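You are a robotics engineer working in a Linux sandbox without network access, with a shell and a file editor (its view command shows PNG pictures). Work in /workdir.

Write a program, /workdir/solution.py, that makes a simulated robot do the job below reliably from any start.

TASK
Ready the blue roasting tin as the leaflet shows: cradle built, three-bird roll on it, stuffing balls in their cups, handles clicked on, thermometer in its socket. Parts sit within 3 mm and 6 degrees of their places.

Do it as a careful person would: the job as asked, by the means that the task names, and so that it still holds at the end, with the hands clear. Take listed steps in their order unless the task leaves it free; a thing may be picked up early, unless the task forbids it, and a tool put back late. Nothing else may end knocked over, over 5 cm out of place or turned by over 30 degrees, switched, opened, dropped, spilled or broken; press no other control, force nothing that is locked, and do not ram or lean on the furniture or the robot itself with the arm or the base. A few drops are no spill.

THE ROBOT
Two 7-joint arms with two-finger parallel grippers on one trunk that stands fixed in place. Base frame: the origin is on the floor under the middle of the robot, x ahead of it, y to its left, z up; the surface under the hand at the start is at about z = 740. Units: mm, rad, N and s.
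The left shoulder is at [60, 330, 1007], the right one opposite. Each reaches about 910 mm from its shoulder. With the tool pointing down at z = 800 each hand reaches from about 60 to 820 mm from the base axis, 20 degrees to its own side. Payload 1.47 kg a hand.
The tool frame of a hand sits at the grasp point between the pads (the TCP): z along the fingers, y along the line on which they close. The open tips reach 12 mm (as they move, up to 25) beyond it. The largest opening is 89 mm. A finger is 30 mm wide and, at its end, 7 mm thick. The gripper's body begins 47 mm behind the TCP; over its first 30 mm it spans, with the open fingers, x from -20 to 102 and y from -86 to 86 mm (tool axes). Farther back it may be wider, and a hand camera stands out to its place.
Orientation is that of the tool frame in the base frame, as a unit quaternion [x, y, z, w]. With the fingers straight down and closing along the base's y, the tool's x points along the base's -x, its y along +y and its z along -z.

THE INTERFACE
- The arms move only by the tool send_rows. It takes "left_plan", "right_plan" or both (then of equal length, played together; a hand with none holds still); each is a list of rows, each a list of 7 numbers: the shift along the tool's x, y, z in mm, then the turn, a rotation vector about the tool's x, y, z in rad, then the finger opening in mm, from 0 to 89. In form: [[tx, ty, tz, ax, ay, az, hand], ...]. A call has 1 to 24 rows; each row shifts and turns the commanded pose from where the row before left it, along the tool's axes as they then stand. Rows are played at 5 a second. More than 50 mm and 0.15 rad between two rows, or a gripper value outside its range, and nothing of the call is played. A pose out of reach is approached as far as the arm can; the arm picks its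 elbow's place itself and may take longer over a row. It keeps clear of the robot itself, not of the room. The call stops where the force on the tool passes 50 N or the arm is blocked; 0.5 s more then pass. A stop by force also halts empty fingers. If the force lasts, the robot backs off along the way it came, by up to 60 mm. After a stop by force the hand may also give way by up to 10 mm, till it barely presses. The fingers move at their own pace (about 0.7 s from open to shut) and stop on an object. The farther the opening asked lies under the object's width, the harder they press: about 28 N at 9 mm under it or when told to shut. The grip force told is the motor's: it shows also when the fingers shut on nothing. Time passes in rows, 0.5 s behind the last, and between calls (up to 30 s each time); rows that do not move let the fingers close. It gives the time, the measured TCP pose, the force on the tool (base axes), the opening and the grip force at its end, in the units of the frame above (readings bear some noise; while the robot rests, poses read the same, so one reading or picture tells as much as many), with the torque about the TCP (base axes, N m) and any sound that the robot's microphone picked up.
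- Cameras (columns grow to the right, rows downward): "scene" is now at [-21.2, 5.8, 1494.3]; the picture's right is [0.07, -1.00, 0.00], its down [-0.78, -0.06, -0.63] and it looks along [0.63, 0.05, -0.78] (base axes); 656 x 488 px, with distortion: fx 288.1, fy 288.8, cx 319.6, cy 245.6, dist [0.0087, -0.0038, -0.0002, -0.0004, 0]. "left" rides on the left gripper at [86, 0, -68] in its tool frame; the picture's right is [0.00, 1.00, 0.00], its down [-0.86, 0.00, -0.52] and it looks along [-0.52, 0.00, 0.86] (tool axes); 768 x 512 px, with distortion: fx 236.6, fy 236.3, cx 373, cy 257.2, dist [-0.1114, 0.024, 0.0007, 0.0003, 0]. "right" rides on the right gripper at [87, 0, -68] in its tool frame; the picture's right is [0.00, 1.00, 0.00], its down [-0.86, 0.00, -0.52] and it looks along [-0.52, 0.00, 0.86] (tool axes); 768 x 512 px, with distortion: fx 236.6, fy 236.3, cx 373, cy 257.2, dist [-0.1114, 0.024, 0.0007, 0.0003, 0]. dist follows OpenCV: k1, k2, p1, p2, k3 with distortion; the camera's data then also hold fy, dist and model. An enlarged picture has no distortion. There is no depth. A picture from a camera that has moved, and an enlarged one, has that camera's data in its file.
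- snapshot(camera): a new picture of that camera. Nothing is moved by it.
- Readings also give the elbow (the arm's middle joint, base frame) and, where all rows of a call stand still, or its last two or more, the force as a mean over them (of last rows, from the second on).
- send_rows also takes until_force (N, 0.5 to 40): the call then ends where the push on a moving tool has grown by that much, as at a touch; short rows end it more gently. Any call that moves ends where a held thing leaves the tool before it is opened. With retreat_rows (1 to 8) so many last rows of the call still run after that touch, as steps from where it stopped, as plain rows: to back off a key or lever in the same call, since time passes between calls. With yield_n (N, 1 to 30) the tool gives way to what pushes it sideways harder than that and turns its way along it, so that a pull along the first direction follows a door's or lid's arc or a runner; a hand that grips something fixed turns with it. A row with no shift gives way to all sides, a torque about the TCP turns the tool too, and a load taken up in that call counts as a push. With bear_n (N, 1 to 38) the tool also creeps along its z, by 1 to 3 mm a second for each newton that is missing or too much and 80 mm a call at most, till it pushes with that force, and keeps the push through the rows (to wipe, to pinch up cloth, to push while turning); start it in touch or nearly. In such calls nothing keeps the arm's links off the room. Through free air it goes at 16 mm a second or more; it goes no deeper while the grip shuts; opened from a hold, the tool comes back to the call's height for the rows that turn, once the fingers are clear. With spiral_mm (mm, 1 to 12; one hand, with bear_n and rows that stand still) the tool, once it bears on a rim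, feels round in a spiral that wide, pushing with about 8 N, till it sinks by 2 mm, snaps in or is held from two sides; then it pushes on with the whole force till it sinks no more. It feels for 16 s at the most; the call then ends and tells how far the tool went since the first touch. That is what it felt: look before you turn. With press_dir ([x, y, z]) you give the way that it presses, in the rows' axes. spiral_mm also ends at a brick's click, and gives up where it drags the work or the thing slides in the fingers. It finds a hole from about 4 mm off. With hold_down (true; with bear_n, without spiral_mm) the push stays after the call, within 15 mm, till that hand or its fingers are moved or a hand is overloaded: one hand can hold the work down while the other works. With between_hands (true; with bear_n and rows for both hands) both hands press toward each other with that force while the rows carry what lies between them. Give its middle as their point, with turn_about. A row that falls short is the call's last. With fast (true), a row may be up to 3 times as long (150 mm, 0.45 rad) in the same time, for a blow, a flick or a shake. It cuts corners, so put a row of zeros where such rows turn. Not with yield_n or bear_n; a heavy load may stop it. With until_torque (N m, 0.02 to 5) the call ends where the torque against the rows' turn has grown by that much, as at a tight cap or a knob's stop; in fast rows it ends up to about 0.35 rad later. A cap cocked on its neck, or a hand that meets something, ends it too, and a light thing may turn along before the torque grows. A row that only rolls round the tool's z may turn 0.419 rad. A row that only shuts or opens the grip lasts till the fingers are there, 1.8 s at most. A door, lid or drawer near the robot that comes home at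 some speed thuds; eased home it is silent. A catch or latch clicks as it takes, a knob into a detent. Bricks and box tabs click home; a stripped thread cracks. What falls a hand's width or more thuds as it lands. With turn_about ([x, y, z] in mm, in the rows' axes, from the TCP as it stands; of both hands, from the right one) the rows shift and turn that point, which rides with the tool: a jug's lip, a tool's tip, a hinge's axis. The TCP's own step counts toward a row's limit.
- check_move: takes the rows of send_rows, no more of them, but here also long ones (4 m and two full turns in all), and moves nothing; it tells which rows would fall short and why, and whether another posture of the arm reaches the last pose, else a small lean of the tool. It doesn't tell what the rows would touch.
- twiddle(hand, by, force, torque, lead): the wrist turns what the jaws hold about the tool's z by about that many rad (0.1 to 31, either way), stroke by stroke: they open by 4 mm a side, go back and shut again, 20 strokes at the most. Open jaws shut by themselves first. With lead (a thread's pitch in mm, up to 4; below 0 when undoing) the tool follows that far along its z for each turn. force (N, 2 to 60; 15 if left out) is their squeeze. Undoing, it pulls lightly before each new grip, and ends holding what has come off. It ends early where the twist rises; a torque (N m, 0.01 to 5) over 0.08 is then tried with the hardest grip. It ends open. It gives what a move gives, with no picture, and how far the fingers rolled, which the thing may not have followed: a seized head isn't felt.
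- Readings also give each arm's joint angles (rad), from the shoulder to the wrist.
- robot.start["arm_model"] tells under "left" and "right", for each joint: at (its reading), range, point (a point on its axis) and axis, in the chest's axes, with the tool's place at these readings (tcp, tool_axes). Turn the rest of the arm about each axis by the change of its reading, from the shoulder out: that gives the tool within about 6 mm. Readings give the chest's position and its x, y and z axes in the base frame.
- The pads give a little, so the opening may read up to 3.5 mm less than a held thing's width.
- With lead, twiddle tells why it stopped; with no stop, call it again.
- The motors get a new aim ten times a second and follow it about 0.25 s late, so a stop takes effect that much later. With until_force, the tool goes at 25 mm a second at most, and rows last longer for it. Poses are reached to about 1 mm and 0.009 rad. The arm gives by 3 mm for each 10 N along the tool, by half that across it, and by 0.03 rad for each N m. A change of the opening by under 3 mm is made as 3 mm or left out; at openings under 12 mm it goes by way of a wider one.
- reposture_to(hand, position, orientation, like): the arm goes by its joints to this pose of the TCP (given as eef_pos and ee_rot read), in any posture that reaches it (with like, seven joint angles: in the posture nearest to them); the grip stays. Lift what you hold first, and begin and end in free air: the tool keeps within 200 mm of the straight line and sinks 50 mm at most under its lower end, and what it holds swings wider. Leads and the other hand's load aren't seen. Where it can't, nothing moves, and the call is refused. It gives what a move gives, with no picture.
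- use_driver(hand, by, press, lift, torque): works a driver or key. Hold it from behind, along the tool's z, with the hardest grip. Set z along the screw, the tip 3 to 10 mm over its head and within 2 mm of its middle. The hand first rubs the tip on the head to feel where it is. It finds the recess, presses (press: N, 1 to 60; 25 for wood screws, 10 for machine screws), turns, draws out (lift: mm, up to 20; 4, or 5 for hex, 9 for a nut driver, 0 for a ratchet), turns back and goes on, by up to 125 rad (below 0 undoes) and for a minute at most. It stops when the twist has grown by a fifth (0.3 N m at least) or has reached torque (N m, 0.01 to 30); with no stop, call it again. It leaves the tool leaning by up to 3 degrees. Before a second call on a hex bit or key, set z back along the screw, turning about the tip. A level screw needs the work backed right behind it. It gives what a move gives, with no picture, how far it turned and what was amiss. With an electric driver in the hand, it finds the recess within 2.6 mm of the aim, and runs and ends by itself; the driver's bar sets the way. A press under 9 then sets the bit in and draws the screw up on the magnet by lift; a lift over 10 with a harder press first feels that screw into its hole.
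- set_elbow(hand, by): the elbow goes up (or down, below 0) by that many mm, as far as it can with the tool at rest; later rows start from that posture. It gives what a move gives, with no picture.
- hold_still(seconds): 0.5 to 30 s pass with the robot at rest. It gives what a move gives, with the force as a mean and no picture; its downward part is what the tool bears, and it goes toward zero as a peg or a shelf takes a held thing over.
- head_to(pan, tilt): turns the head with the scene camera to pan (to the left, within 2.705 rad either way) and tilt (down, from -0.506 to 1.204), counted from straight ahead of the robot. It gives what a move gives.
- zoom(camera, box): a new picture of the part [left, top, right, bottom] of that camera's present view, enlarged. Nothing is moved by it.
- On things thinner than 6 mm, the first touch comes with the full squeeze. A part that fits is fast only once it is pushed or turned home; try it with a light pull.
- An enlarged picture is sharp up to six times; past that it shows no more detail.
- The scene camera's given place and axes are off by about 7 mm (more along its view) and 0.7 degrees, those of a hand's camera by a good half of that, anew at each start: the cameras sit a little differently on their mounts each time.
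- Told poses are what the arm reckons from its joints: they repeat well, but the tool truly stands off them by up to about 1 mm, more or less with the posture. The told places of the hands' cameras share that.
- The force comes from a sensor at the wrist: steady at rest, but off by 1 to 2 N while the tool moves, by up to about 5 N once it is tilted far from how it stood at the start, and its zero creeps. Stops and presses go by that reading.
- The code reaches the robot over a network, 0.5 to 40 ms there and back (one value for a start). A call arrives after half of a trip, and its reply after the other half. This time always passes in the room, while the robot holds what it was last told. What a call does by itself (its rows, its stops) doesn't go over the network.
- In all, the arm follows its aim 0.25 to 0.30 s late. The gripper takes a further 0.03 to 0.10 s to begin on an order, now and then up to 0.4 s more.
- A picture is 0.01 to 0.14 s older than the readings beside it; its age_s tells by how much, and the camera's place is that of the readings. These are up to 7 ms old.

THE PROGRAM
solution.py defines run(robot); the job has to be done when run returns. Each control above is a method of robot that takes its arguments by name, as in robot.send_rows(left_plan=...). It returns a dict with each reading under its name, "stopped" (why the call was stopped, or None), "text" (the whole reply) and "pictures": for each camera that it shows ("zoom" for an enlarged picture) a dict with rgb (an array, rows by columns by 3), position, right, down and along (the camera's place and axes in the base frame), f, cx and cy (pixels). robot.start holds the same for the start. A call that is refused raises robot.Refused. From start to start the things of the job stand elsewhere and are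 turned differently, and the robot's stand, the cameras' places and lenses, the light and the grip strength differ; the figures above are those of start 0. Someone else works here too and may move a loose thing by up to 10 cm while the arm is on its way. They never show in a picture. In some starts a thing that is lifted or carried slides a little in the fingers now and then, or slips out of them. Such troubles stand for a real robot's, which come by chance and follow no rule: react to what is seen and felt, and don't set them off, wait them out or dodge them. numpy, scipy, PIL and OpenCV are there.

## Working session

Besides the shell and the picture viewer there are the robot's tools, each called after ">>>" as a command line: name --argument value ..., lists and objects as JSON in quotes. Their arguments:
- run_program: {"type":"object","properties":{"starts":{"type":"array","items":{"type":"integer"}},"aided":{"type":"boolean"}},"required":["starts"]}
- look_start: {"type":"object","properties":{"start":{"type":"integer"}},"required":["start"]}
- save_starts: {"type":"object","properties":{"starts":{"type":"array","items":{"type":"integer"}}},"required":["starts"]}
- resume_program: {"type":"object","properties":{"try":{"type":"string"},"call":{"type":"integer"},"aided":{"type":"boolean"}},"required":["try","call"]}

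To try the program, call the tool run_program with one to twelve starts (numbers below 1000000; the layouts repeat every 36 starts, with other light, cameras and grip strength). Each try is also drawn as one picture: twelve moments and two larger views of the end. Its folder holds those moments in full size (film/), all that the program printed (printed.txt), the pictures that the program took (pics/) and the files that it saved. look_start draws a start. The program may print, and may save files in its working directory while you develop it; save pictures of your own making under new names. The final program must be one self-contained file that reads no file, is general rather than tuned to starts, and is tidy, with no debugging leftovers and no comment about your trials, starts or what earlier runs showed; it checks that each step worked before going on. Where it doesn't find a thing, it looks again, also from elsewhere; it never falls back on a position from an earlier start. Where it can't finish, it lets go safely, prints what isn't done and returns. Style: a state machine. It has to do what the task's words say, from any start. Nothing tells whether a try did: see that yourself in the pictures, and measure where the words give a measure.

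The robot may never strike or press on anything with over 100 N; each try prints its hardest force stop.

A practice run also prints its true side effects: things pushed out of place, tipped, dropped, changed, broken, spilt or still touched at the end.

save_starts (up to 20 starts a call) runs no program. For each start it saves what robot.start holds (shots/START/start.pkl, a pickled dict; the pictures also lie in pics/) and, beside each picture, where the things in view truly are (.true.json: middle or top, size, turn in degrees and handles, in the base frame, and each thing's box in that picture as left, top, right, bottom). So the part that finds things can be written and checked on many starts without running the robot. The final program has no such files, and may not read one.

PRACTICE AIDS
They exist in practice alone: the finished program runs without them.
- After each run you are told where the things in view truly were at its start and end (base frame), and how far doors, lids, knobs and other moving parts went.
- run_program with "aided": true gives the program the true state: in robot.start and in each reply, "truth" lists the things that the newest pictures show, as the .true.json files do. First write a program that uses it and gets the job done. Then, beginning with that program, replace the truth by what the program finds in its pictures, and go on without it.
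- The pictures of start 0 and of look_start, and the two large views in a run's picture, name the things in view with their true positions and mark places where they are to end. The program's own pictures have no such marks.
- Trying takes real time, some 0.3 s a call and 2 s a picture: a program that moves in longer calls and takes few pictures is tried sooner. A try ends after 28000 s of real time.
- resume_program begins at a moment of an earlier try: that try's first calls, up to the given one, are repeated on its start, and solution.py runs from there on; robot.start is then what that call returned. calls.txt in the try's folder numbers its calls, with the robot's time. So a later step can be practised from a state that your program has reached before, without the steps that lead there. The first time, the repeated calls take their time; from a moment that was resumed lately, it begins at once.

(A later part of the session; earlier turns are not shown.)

```bash
cd /workdir && cat src/20_shape.py src/30_picture.py | head -400
```

```text
# ---------------------------------------------------------------- shapes

class Shape:
    """A part in its own frame: points on its edges, the convex solids that can hide them, and points on its skin."""

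    PLANES = 14

    def __init__(self, spacing=3.0, mesh=5.0):
        self.spacing, self.mesh = spacing, mesh
        self.skin = np.zeros((0, 3))
        self.points = np.zeros((0, 3))
        self.tangents = np.zeros((0, 3))
        self.rounds = np.zeros((0, 7))
        self.solids = np.zeros((0, self.PLANES, 4))

    def _steps(self, length):
        n = max(1, int(round(length / self.spacing + 0.013)))
        return (np.arange(n)[:, None] + 0.5) / n

    def line(self, corners, T=np.eye(4), closed=False):
        corners = carry(T, corners)
        ends = np.roll(corners, -1, axis=0)
        for a, b in list(zip(corners, ends))[:None if closed else -1]:
            points = a + self._steps(np.linalg.norm(b - a)) * (b - a)
            self.points = np.r_[self.points, points]
            self.tangents = np.r_[self.tangents, np.tile(unit(b - a), (len(points), 1))]
        return self

    def circle(self, radius, z, T=np.eye(4), first=0.0, sweep=360.0):
        a = np.radians(first + sweep * self._steps(max(np.radians(sweep) * radius, sweep / 36 * self.spacing)))
        self.points = np.r_[self.points, carry(T, np.c_[radius * np.cos(a), radius * np.sin(a), a * 0 + z])]
        self.tangents = np.r_[self.tangents, np.c_[-np.sin(a), np.cos(a), a * 0] @ T[:3, :3].T]
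        return self

    def prism(self, outline, z0, z1, T=np.eye(4)):
        """A solid over a convex, anticlockwise outline."""
        outline = np.asarray(outline, float)
        self._cover(outline, z0, z1, T)
        side = unit(np.roll(outline, -1, axis=0) - outline)
        normals = np.r_[np.c_[side[:, 1], -side[:, 0], side[:, 0] * 0], [Z, -Z]]
        offsets = np.r_[(normals[:-2, :2] * outline).sum(1), z1, -z0]
        normals = normals @ T[:3, :3].T
        planes = np.c_[normals, offsets + normals @ T[:3, 3]]
        self.solids = np.r_[self.solids, planes[np.arange(self.PLANES) % len(planes)][None]]
        return self

    def _cover(self, outline, z0, z1, T):
        def spread(a, b):
            return np.linspace(a, b, int(np.linalg.norm(np.subtract(b, a)) / self.mesh) + 2)

        rim = np.concatenate([spread(a, b)[:-1] for a, b in zip(outline, np.roll(outline, -1, axis=0))])
        grid = np.stack(np.meshgrid(*map(spread, outline.min(0), outline.max(0))), -1)[1:-1, 1:-1].reshape(-1, 2)
        inner = grid[[cv2.pointPolygonTest(outline.astype(np.float32), tuple(p), False) > 0 for p in grid]]
        layers = [(rim, z) for z in spread(z0, z1)] + [(inner, z0), (inner, z1)]
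        self.skin = np.concatenate([self.skin] + [carry(T, np.c_[xy, np.full(len(xy), z)]) for xy, z in layers])

    def box(self, low, high, T=np.eye(4), edges=False):
        (x0, y0, z0), (x1, y1, z1) = np.minimum(low, high), np.maximum(low, high)
        outline = [(x0, y0), (x1, y0), (x1, y1), (x0, y1)]
        if edges:
            self.extrusion(outline, z0, z1, T)
        return self.prism(outline, z0, z1, T)

    def extrusion(self, outline, z0, z1, T=np.eye(4)):
        for z in (z0, z1):
            self.line([(x, y, z) for x, y in outline], T, closed=True)
        for x, y in outline:
            self.line([(x, y, z0), (x, y, z1)], T)
        return self

    def cylinder(self, radius, z0, z1, T=np.eye(4), rims=(0, 1)):
        for k in rims:
            self.circle(radius, (z0, z1)[k], T)
        middles = carry(T, np.array([0, 0, z0]) + self._steps(z1 - z0) * [0, 0, z1 - z0])
        self.rounds = np.r_[self.rounds, np.c_[middles, np.tile([*T[:3, 2], radius], (len(middles), 1))]]
        a = np.radians(np.arange(12) * 30)
        return self.prism(np.c_[np.cos(a), np.sin(a)] * radius, z0, z1, T)

    def solids_at(self, T):
        normals = self.solids[..., :3] @ T[:3, :3].T
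        return np.concatenate([normals, (self.solids[..., 3] + normals @ T[:3, 3])[..., None]], -1)

    def add(self, other, T=np.eye(4)):
        self.skin = np.r_[self.skin, carry(T, other.skin)]
        self.points = np.r_[self.points, carry(T, other.points)]
        self.tangents = np.r_[self.tangents, other.tangents @ T[:3, :3].T]
        r = other.rounds
        self.rounds = np.r_[self.rounds, np.c_[carry(T, r[:, :3]), r[:, 3:6] @ T[:3, :3].T, r[:, 6]]]
        self.solids = np.r_[self.solids, other.solids_at(T)]
        return self

    def edges(self, eye):
        """Edge points and tangents, with the outlines of the round parts as seen from eye."""
        middles, axes, radii = self.rounds[:, :3], self.rounds[:, 3:6], self.rounds[:, 6:]
        sight = eye - middles
        sight -= axes * (sight * axes).sum(1, keepdims=True)
        sine = np.minimum(radii / np.maximum(np.linalg.norm(sight, axis=1, keepdims=True), 1e-6), 1)
        near = middles + radii * sine * unit(sight)
        side = radii * np.sqrt(1 - sine ** 2) * np.cross(axes, unit(sight))
        return np.r_[self.points, near + side, near - side], np.r_[self.tangents, axes, axes]


class Sphere(Shape):
    def __init__(self, radius):
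        super().__init__()
        self.radius = radius
        for z in (0.3, 0.65, 0.95):
            self.cylinder(radius * np.sqrt(1.05 - z * z), -z * radius, z * radius, rims=())
        self.skin = unit(self.skin) * radius

    def edges(self, eye):
        sine = self.radius / np.linalg.norm(eye)
        rim = Shape(2.0).circle(self.radius * np.sqrt(1 - sine ** 2), self.radius * sine,
                                axes_pose((0, 0, 0), np.cross(eye, (0.1, 1, 0)), eye))
        return rim.points, rim.tangents


def hidden(points, eye, solids, margin=-0.2):
    """Which points lie behind (or in) one of the solids, grown by margin."""
    out = np.zeros(len(points), bool)
    for planes in solids:
        room = planes[:, 3] + margin - points @ planes[:, :3].T
        rate = (eye - points) @ planes[:, :3].T
        t = room / np.where(np.abs(rate) < 1e-9, 1e-9, rate)
        out |= np.where(rate < -1e-9, t, 0).max(1).clip(0) < np.where(rate >= -1e-9, t, 1).min(1).clip(None, 1)
    return out


# ---------------------------------------------------------------- pictures and model fitting

def camera_pose(data):
    T = shift(*data["position"])
    u, _, v = np.linalg.svd(np.array([data["right"], data["down"], data["along"]]).T)
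    T[:3, :3] = u @ v
    return T


class Picture:
    """An enlarged, undistorted picture. screens are solids (base frame) that may stand in the way."""

    def __init__(self, data, mount=np.eye(4)):
        self.rgb = np.ascontiguousarray(data["rgb"])
        self.told = camera_pose(data)
        self.pose = self.told @ mount
        self.f, self.centre = data["f"], np.array([data["cx"], data["cy"]])
        self.screens = self.fingers = []
        self.size = np.array(self.rgb.shape[1::-1])
        self.tone = cv2.GaussianBlur(np.log(self.rgb.astype(np.float32) + 25), (0, 0), 0.9)
        self.fields = {}

    @property
    def eye(self):
        return self.pose[:3, 3]

    def project(self, points, pose=None):
        local = carry(inverse(self.pose if pose is None else pose), points)
        return self.f * local[..., :2] / np.maximum(local[..., 2:], 1.0) + self.centre

    def rays(self, pixels):
        pixels = (np.asarray(pixels, float) - self.centre) / self.f
        return unit(np.concatenate([pixels, np.ones_like(pixels[..., :1])], -1)) @ self.pose[:3, :3].T

    def at_height(self, pixels, z):
        rays = self.rays(pixels)
        return self.eye + rays * (z - self.eye[2]) / np.minimum(rays[..., 2:], -0.02)

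    def scale(self, point):
        """Pixels per mm at a point."""
        return self.f / max((point - self.eye) @ self.pose[:3, 2], 10.0)

    def shows(self, pixels, border=4):
        return ((pixels >= border) & (pixels < self.size - border)).all(-1)

    def field(self, blur):
        """Edge direction as a doubled-angle complex number: 1 long on a clear edge, 0 on a plain surface."""
        blur = round(blur * 2) / 2
        if blur not in self.fields:
            if blur:
                field = cv2.GaussianBlur(self.field(0).view(np.float32).reshape(*self.size[::-1], 2), (0, 0), blur)
            else:
                gx, gy = (cv2.Sobel(self.tone, -1, *d, scale=0.125) for d in ((1, 0), (0, 1)))
                xx, yy, xy = (cv2.GaussianBlur((a * b).sum(2), (0, 0), 0.7) for a, b in ((gx, gx), (gy, gy), (gx, gy)))
                floor = 8 * np.median((xx + yy)[::4, ::4]) + 2e-4
                field = np.dstack([xx - yy, 2 * xy]) / (xx + yy + floor)[..., None]
            self.fields[blur] = np.ascontiguousarray(field, np.float32).view(np.complex64)[..., 0]
        return self.fields[blur]

    def outline(self, shape, T, most=None, framed=True, screened=True):
        """The shape's edges that this picture shows: points (shape frame), pixels and normals."""
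        eye = carry(inverse(T), self.eye)
        points, tangents = shape.edges(eye)
        pixels = self.project(carry(T, points))
        keep = (self.shows(pixels) | (not framed)) & (np.abs((unit(points - eye) * tangents).sum(1)) < 0.95)
        keep[keep] = ~hidden(points[keep], eye, shape.solids)
        keep[keep] = ~hidden(carry(T, points[keep]), self.eye, self.screens * screened, 1.0)
        index = np.flatnonzero(keep)
        if most and len(index) > most:
            index = index[np.linspace(0, len(index) - 1, most).astype(int)]
        along = unit(self.project(carry(T, points[index] + 0.2 * tangents[index])) - pixels[index])
        return points[index], pixels[index], along[:, ::-1] * [-1, 1]

    def without(self, things):
        """A copy that lacks the edges which these things account for."""
        field, masks = self.field(0), np.zeros((12, *self.size[::-1]), np.uint8)
        for thing in things:
            _, pixels, normals = self.outline(thing.kind.shape, thing.pose)
            scale = self.scale(thing.pose[:3, 3])
            headings = np.rint(np.arctan2(normals[:, 1], normals[:, 0]) * 12 / np.pi).astype(int) % 12
            for pixel, along, heading in zip(pixels, 2 * scale * normals[:, ::-1] * [1, -1], headings):
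                cv2.line(masks[heading], *np.rint([pixel - along, pixel + along]).astype(int).tolist(), 1, int(4 * scale) + 1)
        masks = masks | np.roll(masks, 1, 0) | np.roll(masks, -1, 0)
        headings = np.rint(np.angle(field) * 6 / np.pi).astype(int) % 12
        rest = copy.copy(self)
        rest.fields = {0: field * (np.take_along_axis(masks, headings[None], 0)[0] == 0)}
        return rest

    def agreement(self, pixels, normals, blur=0.0):
        """Per edge point: 1 where the picture has an edge in that direction, about 0 elsewhere."""
        u, v = np.moveaxis(np.clip(np.rint(pixels), 0, self.size - 1).astype(np.int32), -1, 0)
        return (self.field(blur)[v, u] * (normals[..., 0] - 1j * normals[..., 1]) ** 2).real * self.shows(pixels, 1)

    def matches(self, shape, T, reach):
        """For each shown edge point, the picture's edge across it, at most reach pixels away."""
        points, pixels, normals = self.outline(shape, T)
        if not len(points):
            return points, pixels, normals, np.zeros(0)
        steps = np.arange(-int(reach) - 3, int(reach) + 3.01, 0.5)
        profile = 0
        for side in (-2, 0, 2):
            grid = ((pixels + side * normals[:, ::-1] * [1, -1])[:, None] + steps[:, None] * normals[:, None])
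            profile = profile + cv2.remap(self.tone, grid.astype(np.float32), None, cv2.INTER_LINEAR,
                                          borderMode=cv2.BORDER_REPLICATE) / 3
        slope = np.linalg.norm(profile[:, 4:] - profile[:, :-4], axis=2) / 2
        steps = steps[3:-3]
        left, middle, right = slope[:, :-2], slope[:, 1:-1], slope[:, 2:]
        merit = np.sqrt(middle) * np.exp(-0.5 * (steps / reach) ** 2) * ((middle >= left) & (middle > right))
        row, best = np.arange(len(points)), merit.argmax(1)
        left, middle, right = left[row, best], middle[row, best], right[row, best]
        offset = steps[best] + 0.25 * (right - left) / np.maximum(2 * middle - left - right, 1e-6)
        found = pixels + offset[:, None] * normals
        weight = self.agreement(found, normals).clip(0) * (merit[row, best] > 0)
        keep = weight > 0.15
        return points[keep], found[keep], normals[keep], weight[keep]


def from_above(pictures, low, high, scale=1.25):
    """Pictures from one place, joined into one that looks straight down on the table between low and high."""
    eye = pictures[0].eye
    data = dict(position=eye, right=-Y, down=-X, along=-Z, f=scale * (eye[2] - TABLE),
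                cx=scale * (high[1] - eye[1]), cy=scale * (high[0] - eye[0]))
    size = (int(scale * (high[1] - low[1])), int(scale * (high[0] - low[0])))

    def lens(f, cx, cy):
        return np.array([[f, 0, cx], [0, f, cy], [0, 0, 1.0]])

    rays = camera_pose(data)[:3, :3] @ np.linalg.inv(lens(data["f"], data["cx"], data["cy"]))
    total = np.zeros((*size[::-1], 4), np.float32)
    for picture in pictures:
        across, down = (np.minimum(np.arange(n), np.arange(n)[::-1]).clip(2, 40) - 2 for n in picture.size)
        weight = (np.outer(down, across)[..., None] ** 2).astype(np.float32)
        layer = cv2.warpPerspective(np.dstack([picture.rgb * weight, weight]),
                                    lens(picture.f, *picture.centre) @ picture.pose[:3, :3].T @ rays, size,
                                    flags=cv2.INTER_LINEAR | cv2.WARP_INVERSE_MAP)
        total += layer
    return Picture(dict(data, rgb=(total[..., :3] / np.maximum(total[..., 3:], 1e-3)).astype(np.uint8)))


def misfit(picture, match, T, camera=None):
    """Robust residuals (pixels) of matched edges for a pose of the shape, and of the camera."""
    points, pixels, normals, weight = match
    error = ((picture.project(carry(T, points), camera) - pixels) * normals).sum(1)
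    return np.sign(error) * np.sqrt(weight * np.log1p(error ** 2))


def support(pictures, shape, T):
    """How much of the shape's outline the pictures bear out, from 0 to 1."""
    values = np.concatenate([p.agreement(*p.outline(shape, T)[1:]) for p in pictures])
    return values.sum() / (len(values) + 8)


def search(pictures, shape, T, span, grain=0.7):
    """The best pose within span (mm and degrees along and about the shape's axes) of T, coarse to fine."""
    span = np.array(span, float)
    random = np.random.default_rng(0)
    size = np.sqrt((shape.edges(carry(inverse(T), pictures[0].eye))[0] ** 2).mean(0))
    lever = np.r_[1, 1, 1, np.radians(np.sqrt((size ** 2).sum() - size ** 2)).clip(0.1)]
    views = [(p, *p.outline(shape, T, 260)) for p in pictures]
    views = [view for view in views if len(view[1])]
    if not views:
        return T
    step = grain
    while np.prod(np.ceil(2 * span * lever / step).clip(1)) > 5000:
        step *= 1.15
    counts = np.ceil(2 * span * lever / step).clip(1).astype(int)
    trials = np.array(list(itertools.product(*[(np.arange(n) + 0.5) / n * 2 - 1 for n in counts]))) * span
    while True:
        turns = Rotation.from_rotvec(trials[:, 3:], degrees=True).as_matrix().astype(np.float32)
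        score = 0
        for picture, points, _, normals in views:
            M = (inverse(picture.pose) @ T).astype(np.float32)
            local = points.astype(np.float32) @ (M[:3, :3] @ turns).transpose(0, 2, 1) + carry(M, trials[:, None, :3])
            pixels = picture.f * local[..., :2] / np.maximum(local[..., 2:], 1) + picture.centre
            blur = min(0.4 * step * picture.scale(T[:3, 3]), 14)
            score = score + picture.agreement(pixels, normals, blur).sum(1)
        best = trials[np.argsort(-score)[:30]]
        if step <= grain:
            return T @ twist(best[0])
        spread = np.minimum(0.8 * step / lever, span)
        trials = np.r_[best, (best[:, None] + random.uniform(-1, 1, (len(best), 40, 6)) * spread).reshape(-1, 6)]
        step *= 0.55


def refine(pictures, shape, T, span, prior=None):
    """T fitted to the edges nearby; it stays near prior, the more so the smaller span is."""
    span = np.array(span, float)
    free = span > 0
    prior = T if prior is None else prior
    v = untwist(inverse(prior) @ T)

    def pose(values):
        v[free] = values
        return prior @ twist(v)

    for reach in (1.2, 0.8, 0.6):
        found = [(p, p.matches(shape, T, max(1.5, reach * p.scale(T[:3, 3])))) for p in pictures]
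        result = least_squares(lambda values: np.concatenate(
            [misfit(p, m, pose(values)) for p, m in found] + [4 * values / span[free]]),
            v[free].copy(), method="lm", max_nfev=80, ftol=1e-4)
        T = pose(result.x)
    return T


def locate(pictures, shape, T, span, grain=0.7):
    """The pose near T that fits the pictures best, and its support."""
    T = refine(pictures, shape, search(pictures, shape, T, span, grain), span, T)
    return T, support(pictures, shape, T)
```

```bash
cd /workdir && ls tries 2>/dev/null | tail -30; ls; cat dev/ed.py; cat dev/lg.py; cat dev/plantest2.py
```

```text
build.py
dev
m1.png
m2.png
mont.py
pics
runs
shots
solution.py
src
start0
def sub(f,a,b,n=1):
    f='/workdir/src/'+f if not f.startswith('/') else f
    import glob
    f=glob.glob(f+'*')[0]
    s=open(f).read(); assert s.count(a)>=1,(f,a)
    assert n!=1 or s.count(a)==1,('ambiguous',f,a)
    open(f,'w').write(s.replace(a,b))
def block(f,start,end,new):
    import glob
    f=glob.glob('/workdir/src/'+f+'*')[0]
    s=open(f).read(); assert s.count(start)==1,(f,start,s.count(start)); i=s.index(start); j=s.index(end,i+len(start)) if end else len(s)
    open(f,'w').write(s[:i]+new+s[j:])
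import sys,glob,re
# lg.py RUN from to [grep]
d=sorted(glob.glob(f'/workdir/runs/{sys.argv[1]}*'))[0]
L=open(d+'/log.txt').read().split('\n')
a=int(sys.argv[2]) if len(sys.argv)>2 else 0; b=int(sys.argv[3]) if len(sys.argv)>3 else len(L)
pat=sys.argv[4] if len(sys.argv)>4 else ''
for i,l in list(enumerate(L))[a:b]:
    if pat and not re.search(pat,l): continue
    l=re.sub(r'\s+',' ',l).replace('[ ','[').replace(' ]',']').replace(' z 0.000 0.000 1.000','').replace('-0.000','0').replace('0.000','0')
    l=re.sub(r'(left|right) joints allow[^\]]*\]','',l)
    if 'q' not in sys.argv[5:]: l=re.sub(r' q \[[^\]]*\]','',l)
    print(i,l[:330])
import sys; sys.path.insert(0,'/workdir/dev')
from tinset import *
v.log=lambda *a:None
def ang(T):
    y,l=tool_angles(T); return '(%4.0f %4.0f %3.0f y%4.0f l%2.0f)'%(*T[:3,3],y,np.linalg.norm(l))
def job_of(k):
    for r in sorted(glob.glob(f'/workdir/runs/0[2-9][0-9]_start{k}'),reverse=True):
        r=r.split('/')[-1]
        for n in range(4):
            try: j=state(r,n)
            except Exception as e: break
            if j.world.tin and not j.world.placed and not j.world.held and not any(j.world.missing(kd) for kd in PARTS[:5]):
                j.world.steps=leaflet_steps(); return j
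def play(w,hands,verbose=False,stop=None):
    for h in hands: h.aim=h.pose=h.gate
    out=[]
    for it in range(30):
        pl=w.due()
        if not pl or pl.kind is stop: break
        kind=pl.kind; t0=time.time(); things=[t for t in w.loose if t.kind is kind]
        if not things: out.append('no '+kind.name); break
        m=plan_step(w,hands,things,pl)
        if not m: out.append(kind.name+':NONE'); t=things[0]; out.append(str(t.pose[:3,3].round())+str((w.tin.pose@pl.pose)[:3,3].round())); w.loose.remove(t); pl.part=t; t.pose=w.tin.pose@pl.pose; continue
        t1=time.time(); h=m.hand; s=h.name[0]
        if h is not hands[0]:
            if plan_path(hands[0],hands[0].gate,w.clutter()) is None: s+='!park'
            hands[0].aim=hands[0].gate; hands.reverse()
        if not m.grip:
            h.opening=h.gap=m.opening; s+='!to'*(plan_path(h,backed(m.pick),w.clutter()) is None); h.aim=backed(m.put); a=carry(inverse(m.thing.pose),m.pick[:3,3])[0]; d=carry(inverse(m.thing.pose),m.put[:3,3])[1]-carry(inverse(m.thing.pose),m.pick[:3,3])[1]; piv=-33**2/a if abs(a)>5 else 0
            m.thing.pose=m.put@inverse(m.pick)@m.thing.pose if not piv else m.thing.pose@shift(piv)@turn(Z,np.degrees(np.arctan(d/(a-piv))))@shift(-piv); out.append(s+'>drag(%.0f,%.0f)'%(a,d)); continue
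        h.opening=h.gap=m.grip.width+kind.margin
        if plan_path(h,backed(m.pick),w.clutter()) is None: s+='!to'+ang(h.aim)+ang(backed(m.pick))
        w.loose.remove(m.thing); held=inverse(m.pick)@m.thing.pose; h.opening=h.gap=m.grip.width
        h.aim=raised(m.pick,50)
        if plan_path(h,raised(m.put,50),w.clutter(),carry(held,kind.shape.skin[::2])) is None: s+='!carry'+ang(h.aim)+ang(raised(m.put,50))
        h.aim=backed(m.put); m.thing.pose=m.put@held
        if m.place: m.place.part=m.thing
        else: w.loose.append(m.thing); s+='>rest%d'%kind.grips.index(m.grip)
        if verbose: print(kind.name,s,ang(m.pick),ang(m.put),kind.grips.index(m.grip),'%.1f %.1f'%(t1-t0,time.time()-t1))
        out.append(s)
    return out
if __name__=='__main__':
  for k in [int(a) for a in sys.argv[1:] if a!='v']:
    j=job_of(k); T0=time.time()
    if not j: print(k,'none'); continue
    print(k,pv(j.world.tin.pose)[:28],' '.join(play(j.world,list(j.world.hands),'v' in sys.argv)),round(time.time()-T0),flush=True)
```

```bash
cd /workdir && cp -r src /tmp/src_030 && n=$(grep -n "move .* handle" runs/030_start9/log.txt | head -1 | cut -d: -f1); python3 dev/lg.py 030_start9 $n $((n+175)) | grep -v "play \|zoom\|checkpoint" | cut -c1-210 | tail -95
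```

```text
1627  fit handle (548.6 388.8 748.2 yaw 171.6 z -0.002 -0.002 1.000) moved [1.11 1.05 0.66 -0.11 0.08 0.01] proof 0.89
1628  fit handle (548.6 388.8 748.2 yaw 171.6 z -0.002 -0.005 1.000) moved [1.1 1.04 0.66 -0.29 0.1 0.] proof 0.89
1629 == GRASP
1631  l t 991.0 [567.44 385.42 801.2] e [-0.06 0.45 0.6 -0.15 -0.17 0.29] F [0.6 0.5 0.8] M [-0.08 0.03 0.07] gap 28.1 0.1 
1633  fit handle (548.2 388.5 748.2 yaw 171.6 z -0.002 -0.002 1.000) moved [0.36 0.32 0. 0. -0. -0.02] proof 0.89
1635  l t 993.9 [556.54 388.02 771.4] e [-0.4 -0.48 0.43 -0.15 -0.17 0.29] F [0.3 0.4 0.6] M [-0.07 0.03 0.06] gap 28.1 0.1 
1637  l t 994.9 [556.74 387.82 771.7] e [-0.29 -0.31 0.07 -0.15 -0.17 0.29] F [0.5 0.3 0.8] M [-0.08 0.04 0.08] gap 18.0 21.5 
1638 held [0.29 0.31 -0.07 0.15 0.17 -0.29]
1640  fit handle (548.4 389.0 748.5 yaw -8.5 z 0.003 0.002 1.000) moved [-0.26 0. 0.55 -0.01 0.31 0.07] proof 0.86
1641  in hand [-0.01 -0.02 -0.49 -0.03 -0.14 -0.07]
1642 == LIFT
1644  l t 996.8 [556.54 387.72 821.5] e [-0.39 -0.18 0.32 -0.15 -0.17 0.29] F [0.4 0.5 0.3] M [-0.09 0.01 0.06] gap 18.0 21.7 
1646  fit handle (548.2 389.0 798.3 yaw -8.5 z 0.003 0.002 1.000) moved [-0.1 0. -0.03 0. 0.06 0.] proof 0.87
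1647  in hand [-0.06 -0.02 -0.42 -0.03 -0.2 -0.07]
1648  fit handle (548.2 389.0 798.3 yaw -8.5 z 0.003 0.002 1.000) moved [-0.11 0. -0.04 0. 0.06 -0.] proof 0.87
1649  in hand [-0.07 -0.02 -0.42 -0.03 -0.2 -0.07]
1650  slid? [0.87 0.87 0.87]
1651 == CARRY
1654  l t 1002.1 [510.69 -32.63 899.8] e [-0.08 0.24 0.48 -0.14 0.06 0.19] F [0.5 0.7 0.3] M [-0.1 0.02 0.08] gap 18.0 21.8 
1656  fit tin (488.5 60.6 739.8 yaw 98.9 z 0 0 1.000) moved [0.31 -0.48 -0.18 -0. 0.02 0.03] proof 0.75
1658  l t 1004.2 [517.59 -76.93 899.7] e [-0.08 0.07 0.59 -0.14 0.06 0.19] F [0.5 0.3 0.] M [-0.05 0.05 0.06] gap 18.0 22.0 
1661  l t 1006.3 [503.19 12.27 899.9] e [-0.55 -0.28 0.55 -0.14 0.06 0.19] F [0.5 0.4 0.4] M [-0.05 0.03 0.05] gap 18.0 21.9 
1664  l t 1008.1 [510.29 -32.13 900.2] e [-0.51 -0.32 0.22 -0.14 0.06 0.19] F [0.4 0.5 0.5] M [-0.08 0. 0.07] gap 18.0 21.6 
1665  fit frame (503.8 -33.7 744.4 yaw 98.8 z -0.002 0 1.000) moved [-0.41 -0.85 0.35 -0.11 0.01 -0.09] proof 0.63
1667  fit handle (502.8 -33.3 877.6 yaw 8.8 z -0.003 0.002 1.000) moved [0.81 -0. 0.57 0. -0.32 -0.] proof 0.78
1668  in hand [0.42 -0.02 -1.3 -0.03 0.18 -0.07]
1669  fit handle (502.8 -33.3 877.6 yaw 8.8 z -0.003 0.002 1.000) moved [0.83 -0. 0.58 0. -0.33 0.] proof 0.78
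1670  in hand [0.43 -0.02 -1.32 -0.03 0.18 -0.07]
1671  slid? [0.82 0.78 0.78]
1672 == SEAT
1675  l t 1010.0 [511.69 -32.23 865.3] e [0.02 -0.29 0.29 -0.16 0.06 0.11] F [0.1 0.3 0.7] M [-0.06 -0.04 0.06] gap 18.0 21.4 
1677  l t 1011.0 [511.69 -32.23 865.5] e [-0.11 -0.53 0.13 -0.16 0.06 0.11] F [-0.1 0.4 0.7] M [-0.06 -0.08 0.06] gap 18.0 21.4 
1679  l t 1012.0 [511.79 -33.33 865.1] e [-0.1 0.34 0.55 -0.16 0.06 0.11] F [0.5 0.6 0.4] M [-0.1 0.02 0.07] gap 18.0 21.5 
1681  l t 1012.9 [511.49 -32.23 865.3] e [-0.4 -0.14 0.45 -0.16 0.06 0.11] F [0.7 0.3 0.2] M [-0.05 0.06 0.05] gap 18.0 21.6 
1683  l t 1013.9 [511.49 -32.33 865.1] e [-0.56 -0.3 0.72 -0.16 0.06 0.11] F [0.6 0.4 0.1] M [-0.06 0.05 0.05] gap 18.0 22.0 
1685  l t 1017.1 [512.19 -33.03 861.5] e [-1.87 0.5 -4.55 -0.05 0.07 0.09] F [-0.4 0.6 1.] M [-0.06 0. 0.07] gap 18.0 21.8 stopped in row 13 (left hand): the force on the tool changed by as much as was asked; t
1687  l t 1018.1 [511.79 -32.43 865.8] e [-0.54 -0.16 -0.04 -0.16 0.06 0.11] F [0.5 0.6 0.1] M [-0.09 0.04 0.07] gap 18.0 21.4 
1689  l t 1019.0 [512.99 -32.23 865.4] e [-0.29 -0.34 0.3 -0.16 0.06 0.11] F [0.5 0.6 0.1] M [-0.09 0.04 0.07] gap 18.0 21.5 
1691  l t 1020.0 [513.79 -33.13 865.7] e [-0.07 0.4 -0.1 -0.16 0.06 0.11] F [0.4 0.5 0.6] M [-0.06 0. 0.05] gap 18.0 21.5 
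1693  l t 1021.0 [513.59 -31.83 866.] e [0.03 -0.37 -0.46 -0.16 0.06 0.11] F [0.3 0.4 0.4] M [-0.06 0. 0.06] gap 18.0 21.1 
1695  l t 1021.9 [513.59 -32.93 865.7] e [0.19 0.2 -0.2 -0.16 0.06 0.11] F [0.4 0.5 0.2] M [-0.07 0.02 0.06] gap 18.0 21.5 
1697  l t 1022.9 [513.09 -32.43 865.3] e [0.01 -0.01 0.29 -0.04 -0.05 0.09] F [0.7 0.5 0.] M [-0.08 0.08 0.07] gap 18.0 22.2 
1699  l t 1026.0 [513.39 -32.83 862.5] e [-1.9 0.43 -5.61 -0.05 0.07 0.09] F [0.6 0.7 1.3] M [-0.09 0.02 0.08] gap 18.0 21.5 stopped in row 13 (left hand): the force on the tool changed by as much as was asked;
1701  l t 1027.0 [512.99 -32.43 865.7] e [-0.22 -0.03 -0.05 -0.16 0.06 0.11] F [0.4 0.4 0.5] M [-0.06 0.01 0.06] gap 18.0 21.1 
1703  l t 1027.9 [512.79 -31.63 865.8] e [0.01 0.53 -0.24 -0.16 0.06 0.11] F [0.4 0.3 0.3] M [-0.05 0.01 0.06] gap 18.0 21.4 
1705  l t 1028.9 [512.39 -30.63 865.7] e [-0.11 -0.09 -0.09 -0.16 0.06 0.11] F [0.3 -0.1 0.4] M [0.01 -0.01 0.03] gap 18.0 21.0 
1707  l t 1029.9 [512.39 -30.63 865.6] e [-0.19 -0.51 0.05 -0.16 0.06 0.11] F [0.3 0.1 0.3] M [-0.01 0.01 0.04] gap 18.0 20.9 
1709  l t 1030.8 [512.69 -31.73 865.3] e [-0.07 0.21 0.32 -0.16 0.06 0.11] F [0.3 0.3 0.3] M [-0.04 0.01 0.06] gap 18.0 21.7 
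1711  l t 1031.8 [512.59 -31.43 865.3] e [-0.14 0.39 0.35 -0.16 0.06 0.11] F [0.1 0.4 0.3] M [-0.06 -0.02 0.06] gap 18.0 21.6 
1713  l t 1034.9 [512.49 -31.63 862.2] e [-2.3 0.57 -5.14 -0.05 0.07 0.09] F [-0.1 0.6 1.1] M [-0.06 0.02 0.07] gap 18.0 21.7 stopped in row 13 (left hand): the force on the tool changed by as much as was asked
1715  l t 1035.9 [512.49 -31.03 865.9] e [-0.38 -0.02 -0.2 -0.16 0.06 0.11] F [0.6 0.6 0.4] M [-0.09 0.04 0.06] gap 18.0 21.4 
1717  l t 1036.8 [511.19 -31.63 865.7] e [0.05 0.53 -0.15 -0.16 0.06 0.11] F [0.6 0.6 0.4] M [-0.08 0.03 0.06] gap 18.0 21.6 
1719  l t 1037.8 [511.09 -30.43 865.6] e [0.23 -0.25 -0.11 -0.16 0.06 0.11] F [0.3 0.6 0.4] M [-0.08 0. 0.06] gap 18.0 21.1 
1721  l t 1038.8 [510.29 -31.73 865.7] e [-0.6 0.38 0.09 -0.16 0.06 0.11] F [0.6 0.3 0.2] M [-0.05 0.05 0.04] gap 18.0 21.9 
1723  l t 1039.7 [510.99 -30.33 865.3] e [-0.22 -0.5 0.38 -0.16 0.06 0.11] F [0.6 0.7 0.5] M [-0.09 0.03 0.07] gap 18.0 21.2 
1725  l t 1040.7 [511.19 -31.73 865.3] e [-0.16 0.28 0.36 -0.16 0.06 0.11] F [0.4 0.7 0.6] M [-0.1 0.01 0.07] gap 18.0 21.6 
1727  l t 1044.5 [511.79 -31.53 857.] e [0.18 0.18 -0.52 -0.16 -0.05 0.11] F [0.6 0.2 0.5] M [-0.08 0.03 0.07] gap 18.0 21.9 
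1728 entered at [-0.8 1.39]
1730  l t 1047.1 [511.39 -31.63 851.8] e [-1.34 0.21 -3.47 -0.16 0.06 0.11] F [0.5 0.5 1.3] M [-0.12 0.03 0.08] gap 18.0 21.3 stopped in row 9 (left hand): the force on the tool changed by as much as was asked;
1731 seat height 1.22 error [-0.43 0.88]
1733  l t 1047.9 [511.39 -31.43 851.8] e [-0.41 0.57 -2.5 -0.28 0.05 0.13] F [0.1 0.2 3.8] M [-0.12 0.09 0.07] gap 18.0 21.9 
1735  l t 1048.6 [511.39 -31.63 851.7] e [-0.66 1.15 -4.97 -0.29 0.16 0.13] F [0. 0.9 7.8] M [-0.12 0.11 0.07] gap 18.0 21.4 
1737  l t 1049.4 [511.39 -31.53 851.6] e [-0.87 1.74 -7.45 -0.52 0.26 0.17] F [0.7 0.6 10.4] M [-0.07 0.16 0.05] gap 18.0 21.3 
1739  l t 1050.2 [511.39 -31.42 851.5] e [-1.26 2.17 -9.86 -0.73 0.35 0.33] F [0. 0.2 14.5] M [-0.08 0.19 0.04] gap 18.0 21.8 
1741  l t 1050.9 [511.09 -31.23 850.8] e [-1.49 2.31 -11.69 -0.61 0.25 0.31] F [0.9 0.5 16.2] M [-0.05 0.31 0.04] gap 18.0 20.5 heard: snap
1743  l t 1052.1 [511.29 -31.53 850.8] e [-0.13 0.1 0.06 -0.28 0.05 0.13] F [0.6 -0.4 0.9] M [-0.15 -0.01 0.07] gap 18.0 21.0 
1744 == RELEASE
1747  l t 1053.4 [510.89 -30.93 850.7] e [-0.38 -0.55 0.26 0.04 0.08 -0.04] F [0.7 0.3 0.7] M [-0.08 0.03 0.06] gap 20.0 0.3 
1749  l t 1055.0 [519.79 -29.23 873.8] e [0.15 -0.87 0.45 0.04 0.08 -0.04] F [0.7 0.9 0.3] M [-0.14 0.08 0.07] gap 19.7 0.1 
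1751  l t 1056.7 [535.29 -27.53 915.7] e [0.33 -0.17 0.75 0.04 0.08 -0.04] F [0.4 0.4 0.7] M [-0.07 0.03 0.05] gap 19.7 0.0 
1752 == CHECK
1755  l t 1058.6 [541.79 -72.13 916.1] e [-0.2 -0.1 0.52 0.17 0.08 0.05] F [0.2 0.6 0.8] M [-0.08 -0.01 0.07] gap 19.7 0.1 
1757  fit tin (489.4 60.9 740.0 yaw 99.0 z 0.003 0.002 1.000) moved [0.36 -1.24 0.03 0.17 0.11 0.04] proof 0.73
1758  fit handle (502.1 -33.6 826.7 yaw -171.2) moved [1.37 0.17 0. 0. 0. -0.08] proof 0.72
1759  fit handle (502.8 -33.7 827.3 yaw -171.2 z -0.010 0.013 1.000) moved [0.71 0.32 0.63 0.83 0.47 -0.14] proof 0.72
1760 placed handle [1.37 0.17 0. 0. 0. -0.08]
1761 == CHOOSE
1763 move left handle (554.4 485.4 770.5 yaw 89.6 z 0.006 0.755 -0.656) -> (553.8 395.4 770.5 yaw 89.6 z 0.006 0.755 -0.656) False
1764 == AIM
1766  l t 1064.0 [559.6 82.83 885.57] e [-0.16 0.19 0.11 -0.04 0.17 0.19] F [0.6 0.6 0.8] M [-0.11 0.04 0.07] gap 59.7 0.1 
1768  l t 1066.3 [579.1 257.41 850.56] e [-0.52 0.06 0.33 0.16 0.07 0.08] F [0.7 0.8 1.1] M [-0.19 0.06 0.1] gap 59.7 0.1 
1770  l t 1068.7 [598.45 432.28 815.56] e [-0.65 -0.57 0.55 -0.1 -0.07 0.25] F [0.6 0.4 1.3] M [-0.19 0.05 0.1] gap 59.7 0.2 
1771  l t 1070.1 [598.95 432.08 816.76] e [0.14 -0.05 -0.4 0.11 0.07 -0.01] F [0.5 0.7 0.9] M [-0.18 0.05 0.08] gap 59.7 0.1 
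1774  l t 1072.0 [553.45 432.98 816.76] e [0.5 -0.57 0.04 0.15 0.11 0.09] F [0.5 0.6 0.9] M [-0.16 0.06 0.09] gap 59.7 0.0 
1776  fit handle (556.9 471.1 747.1 yaw -0.4 z 0 0.009 1.000) moved [2.55 2.75 -0.44 -0.49 -0.01 0.05] proof 0.3
1777  fit handle (555.7 471.3 746.0 yaw -0.4 z -0.004 0.029 1.000) moved [1.4 2.91 -1.51 -1.65 -0.26 -0.03] proof 0.31
1778 SETBACK the handle isn't where it was
1779 == RECOVER
1782  l t 1074.8 [553.55 432.88 857.26] e [0.81 -0.47 -0.36 0.15 0.11 0.09] F [0.2 0.5 1.3] M [-0.2 0.01 0.05] gap 59.7 0.0 
1783 == CHOOSE
1785 == SEARCH
1787  l t 1079.8 [540.96 384.83 963.34] e [0.43 -0.02 -0.7 0. 0. -0.19] F [0.3 0.7 1.] M [-0.13 0.04 0.03] gap 88.7 0.0 
1790  l t 1084.2 [543.41 368.3 1002.35] e [0.06 -0.33 -1.01 0.01 -0.06 0.09] F [0.4 0.8 1.2] M [-0.12 0.07 0.02] gap 88.7 0.0 
1792  l t 1086.8 [540.27 378.02 1008.33] e [-0.08 0. -0.44 -0.12 0.01 0.05] F [0.4 0.6 1.2] M [-0.1 0.09 0.02] gap 88.7 0.1 
1794  l t 1089.3 [537.94 386.54 1014.5] e [0.5 -0.29 -0.75 -0.03 -0.15 0.27] F [0.6 0.9 1.4] M [-0.14 0.15 0.] gap 88.7 0.1 
```

```bash
cd /workdir && cat dev/track.py; cat dev/tinset.py; python3 dev/track.py 030_start9 2>&1 | tail -22
```

```text
import sys; sys.path.insert(0,'/workdir/dev')
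from fits import *
# track.py RUN : the roll and rods against the tin in every picture of the tin after the roll is on
r=sys.argv[1]; F=fits(r); on=False
steps=leaflet_steps()
for name,nums,poses,T,proof in F:
    if name=='squashed roll': on=True
    if name=='tin' and on:
        ps=[pic(r,n,P) for n,P in zip(nums,poses)]
        out=[]
        for place in [steps[4][0]]:
            S=T@place.pose
            for span in ([6,6,0,0,0,3],[6,6,6,0,3,3]):
                U,p=place.kind.locate(ps,S,span); out.append('%s %.2f'%(untwist(inverse(S)@U)[[0,1,2,4,5]].round(1),p))
        for place in steps[1]+steps[2]+steps[3]:
            S=T@place.pose; U,p=place.kind.locate(ps,S,[6,0,0,0,0,0]); out.append('%.1f/%.1f'%(untwist(inverse(S)@U)[0],p))
        print(nums,carry(inverse(T),ps[0].eye).round(),*out,flush=True)
import sys; sys.path.insert(0,'/workdir/dev')
from fits import *
class R: start={}
def state(r,n): return v._revive(pickle.load(open(f'/workdir/runs/{rundir(r)}/state{n:03d}.pkl','rb'))[2],{},R)
def tinset(r,truth):
    L=open(f'/workdir/runs/{rundir(r)}/log.txt').read().split('\n'); F=[f for f in fits(r) if f[0]=='tin']; k=-1; out=[]; cp=None; st=''
    for l in L:
        if l.startswith('== '): st=l[3:]
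        if l.startswith('checkpoint'): cp=int(l.split()[1])
        m=re.match(r' +([lr]) t .* gap ([\d.]+)',l)
        if m: side,gap=m.group(1),float(m.group(2))
        if l.startswith('  fit tin'):
            k+=1
            if st not in('CARRY','CHECK'): continue
            job=state(r,cp+(st=='CHECK')); h=[h for h in job.hands if h.name[0]==side][0]
            p=pic(r,F[k][1][0],F[k][2][0]); p.tool=p.told@inverse(h.camera_on_tool)
            fingers=Shape(mesh=100.0)
            for (low,high),s in itertools.product(finger_boxes(gap),(1,-1)): fingers.box(low*[1,s,1],high*[1,s,1])
            p.fingers=list(fingers.solids_at(p.tool)); job.world.move_tin(truth)
            job.world.shade([p],job.world.tin,job.held if st=='CARRY' else None); p.number=F[k][1][0]; p.fields={}
            out.append((r,side,st,len(job.world.placed),p.number,p.pose,p.screens,[(t.kind.name,t.pose) for t in job.world.placed]))
    return out
if __name__=='__main__':
    T=flat(665,60,740,-90)
    S=tinset('011',T)+tinset('015',T); pickle.dump(S,open('/workdir/dev/tinset.pkl','wb')); print(len(S))
[106, 107] [ 88.  -3. 216.] [ 1.  -0.7  0.   0.  -0. ] 0.58 [ 0.8 -0.7  0.6  1.1 -0. ] 0.62 2.5/0.1 1.0/0.1 2.6/0.1 2.2/0.4 0.7/0.6
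[111] [-114. -170.  159.] [-0.6  0.8  0.   0.  -3. ] 0.38 [-1.   0.3  0.1  0.6 -2.6] 0.38 1.5/0.3 -0.0/0.1 -0.1/0.4 1.3/0.1 -1.9/0.4
[112, 113] [-115. -171.  181.] [-1.1 -1.4  0.   0.  -2. ] 0.24 [-0.9 -2.4 -3.2  1.  -3.3] 0.27 0.1/0.2 -1.6/0.1 0.8/0.3 -0.3/0.1 -2.1/0.4
[117] [ -35. -173.  158.] [ 0.1 -1.8 -0.   0.  -1.3] 0.27 [-0.7 -3.3  1.8  1.5 -0.6] 0.29 3.4/0.2 -2.4/-0.0 3.1/0.3 -1.6/-0.0 -1.7/0.3
[118, 119] [ -36. -174.  179.] [-0.5 -3.   0.  -0.  -0.6] 0.30 [-0.6 -4.   0.6 -0.1 -0.2] 0.30 0.2/0.1 1.7/-0.0 5.6/0.2 4.1/-0.1 -1.8/0.3
[123] [  44. -168.  159.] [ 0.7 -1.2  0.   0.   0.1] 0.30 [ 0.8 -3.1  1.3 -0.2  0.6] 0.32 2.0/0.2 0.8/0.0 -0.9/0.3 1.5/0.0 1.0/0.3
[124, 125] [  42. -169.  181.] [-0.4 -2.4  0.  -0.   1.5] 0.25 [ 0.8 -5.   1.4 -0.4 -0. ] 0.25 -1.8/0.1 0.9/-0.0 -0.1/0.3 -6.4/-0.0 1.0/0.3
[129] [ 100. -171.  156.] [ 0.7 -0.5 -0.   0.   0.7] 0.45 [ 0.8 -0.6  0.1  0.   0.7] 0.45 -4.9/0.3 0.1/0.0 -4.6/0.5 -2.7/0.1 2.9/0.4
[130, 131] [ 100. -172.  178.] [ 0.3 -2.2  0.  -0.   1.2] 0.36 [ 0.4 -2.2  0.2  0.6  0.8] 0.37 -3.8/0.2 6.7/0.0 -3.7/0.4 -3.5/0.0 -5.0/0.4
[135] [-32.  12. 166.] [-1.  -0.8  0.  -0.  -0. ] 0.72 [-0.8 -0.6  1.  -0.1 -0.1] 0.77 -2.5/-0.0 -1.2/0.1 -0.2/-0.0 -0.1/0.6 -1.4/0.3
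[136, 137] [-33.  21. 185.] [-1.2 -0.4 -0.  -0.  -0.2] 0.72 [-1.   0.   1.2 -0.3 -0.2] 0.77 -0.3/0.0 -1.5/0.2 -0.1/-0.0 0.8/0.5 -1.5/0.4
[141] [-102.    5.  164.] [-1.4 -0.2  0.   0.  -0.2] 0.68 [-1.2 -0.3  0.3 -0.6 -0.2] 0.70 0.2/0.2 -1.5/0.2 0.2/0.2 -0.2/0.7 -1.6/0.5
[142, 143] [-102.   11.  185.] [-1.6 -0.2  0.   0.  -0.2] 0.66 [-1.4 -0.2  0.3 -0.5 -0.2] 0.68 0.0/0.2 -1.4/0.3 0.0/0.2 -0.1/0.6 -1.8/0.6
[147] [ 30.   6. 164.] [ 0.4 -0.9  0.  -0.  -0.2] 0.61 [ 0.4 -0.7  1.   0.1 -0.2] 0.69 3.8/-0.0 6.3/0.1 2.4/-0.0 0.3/0.6 -0.7/0.4
[148, 149] [ 30.  11. 185.] [ 0.2 -0.3  0.   0.  -0.3] 0.62 [ 0.1 -0.1  0.9  0.3 -0.4] 0.67 1.5/0.0 6.0/0.2 1.1/-0.0 0.4/0.5 -1.3/0.4
[153] [ 95.  17. 172.] [ 0.9 -0.3  0.   0.  -0.1] 0.64 [ 0.6 -0.4  0.1  0.8 -0.2] 0.68 2.4/0.1 0.8/0.2 2.5/0.1 2.1/0.6 0.7/0.3
[154, 155] [ 96.  28. 192.] [ 0.2 -0.4  0.  -0.  -0.1] 0.64 [ 0.7 -0.3  0.5  1.  -0.2] 0.69 2.3/0.1 0.9/0.3 2.5/0.1 2.1/0.5 0.7/0.2
[156, 157] [ -1. -97. 249.] [ 0.3 -2.6  0.  -0.   0.1] 0.48 [ 0.2 -2.   2.3  0.   0.5] 0.53 2.5/0.1 1.1/-0.0 2.5/0.3 2.5/0.2 0.3/0.5
[161] [ 34.  -1. 157.] [ 0.3 -0.9  0.   0.  -0.1] 0.68 [ 0.4 -0.7  1.  -0.  -0.1] 0.75 -4.3/-0.0 0.6/0.0 2.4/-0.0 1.8/0.6 4.7/0.2
[162, 163] [ 35.  -1. 177.] [ 0.3 -0.5  0.   0.  -0.4] 0.66 [ 0.3 -0.4  1.2  0.2 -0.2] 0.73 2.7/0.0 0.7/0.2 1.6/-0.0 1.2/0.5 -0.3/0.3
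[169] [ -94. -111.  194.] [-0.3 -0.4  0.  -0.  -1.2] 0.59 [ 0.3  1.  -0.7 -1.6 -1.9] 0.62 -0.1/0.1 3.9/-0.0 0.2/0.5 3.6/-0.0 -1.7/0.6
[173, 174] [ -94. -135.  210.] [ 3.   0.5  0.   0.  -0.7] 0.59 [ 3.2  0.5  0.1 -0.8 -0.9] 0.60 0.1/0.1 -1.5/0.0 -0.5/0.4 0.2/0.0 -2.0/0.5
```

```bash
cd /workdir && ls runs/030_start9 | head -30; ls runs/030_start9/film; for r in runs/0{24,27,30}_start*; do echo $r $(grep -c "heard: snap" $r/log.txt) $(grep -c "placed handle" $r/log.txt); done; cat runs/030_start12/printed.txt; cat runs/030_start9/printed.txt
```

```text
calls.txt
film
film.png
fits.pkl
log.txt
pics
printed.txt
searches.pkl
solution.py
state000.pkl
state001.pkl
state002.pkl
state003.pkl
state004.pkl
state005.pkl
state006.pkl
state007.pkl
state008.pkl
state009.pkl
state010.pkl
state011.pkl
state012.pkl
state013.pkl
state014.pkl
state015.pkl
state016.pkl
state017.pkl
state018.pkl
state019.pkl
state020.pkl
00_0s.png
01_39s.png
02_94s.png
03_145s.png
04_207s.png
05_293s.png
06_459s.png
07_635s.png
08_825s.png
09_963s.png
10_1127s.png
11_1276s.png
runs/024_start0 0 0
runs/024_start1 0 0
runs/024_start10 2 2
runs/024_start11 0 0
runs/024_start12 1 1
runs/024_start13 2 2
runs/024_start2 1 1
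runs/024_start4 2 2
runs/024_start6 0 0
runs/024_start7 0 0
runs/024_start8 2 2
runs/024_start9 0 0
runs/027_start0 2 2
runs/027_start1 2 2
runs/027_start11 2 2
runs/027_start12 1 1
runs/027_start15 2 2
runs/027_start16 2 2
runs/027_start17 2 2
runs/027_start2 2 2
runs/027_start5 2 2
runs/027_start6 2 2
runs/027_start8 2 2
runs/027_start9 1 1
runs/030_start10 2 2
runs/030_start12 2 2
runs/030_start13 2 2
runs/030_start14 2 2
runs/030_start15 2 2
runs/030_start3 2 2
runs/030_start4 2 2
runs/030_start7 0 0
runs/030_start8 2 2
runs/030_start9 1 1
slid roll [ 0.3 -0.   0.6 -0.  -0.8 -0. ]
setback in CHOOSE the thermometer can't be brought to its place
setback in CHOOSE the thermometer can't be brought to its place
setback in CHOOSE the thermometer can't be brought to its place
setback in CHOOSE the thermometer can't be brought to its place
setback in CHOOSE the thermometer can't be brought to its place
setback in CHOOSE the thermometer can't be brought to its place
Stopped because the thermometer can't be brought to its place. Not in place: 1 x thermometer
slid frame [ 1.2  0.   1.3 -0.   1.5 -0. ]
setback in SEAT the frame doesn't go down into its place
slid rod [-0.1  0.   0.1 -0.  -0.7 -0. ]
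setback in AIM the handle isn't where it was
setback in CHOOSE the handle can't be brought to its place
setback in CHOOSE the handle can't be brought to its place
setback in CHOOSE the handle can't be brought to its place
setback in CHOOSE the handle can't be brought to its place
setback in CHOOSE the handle can't be brought to its place
Stopped because the handle can't be brought to its place. Not in place: 1 x handle, 1 x thermometer
```

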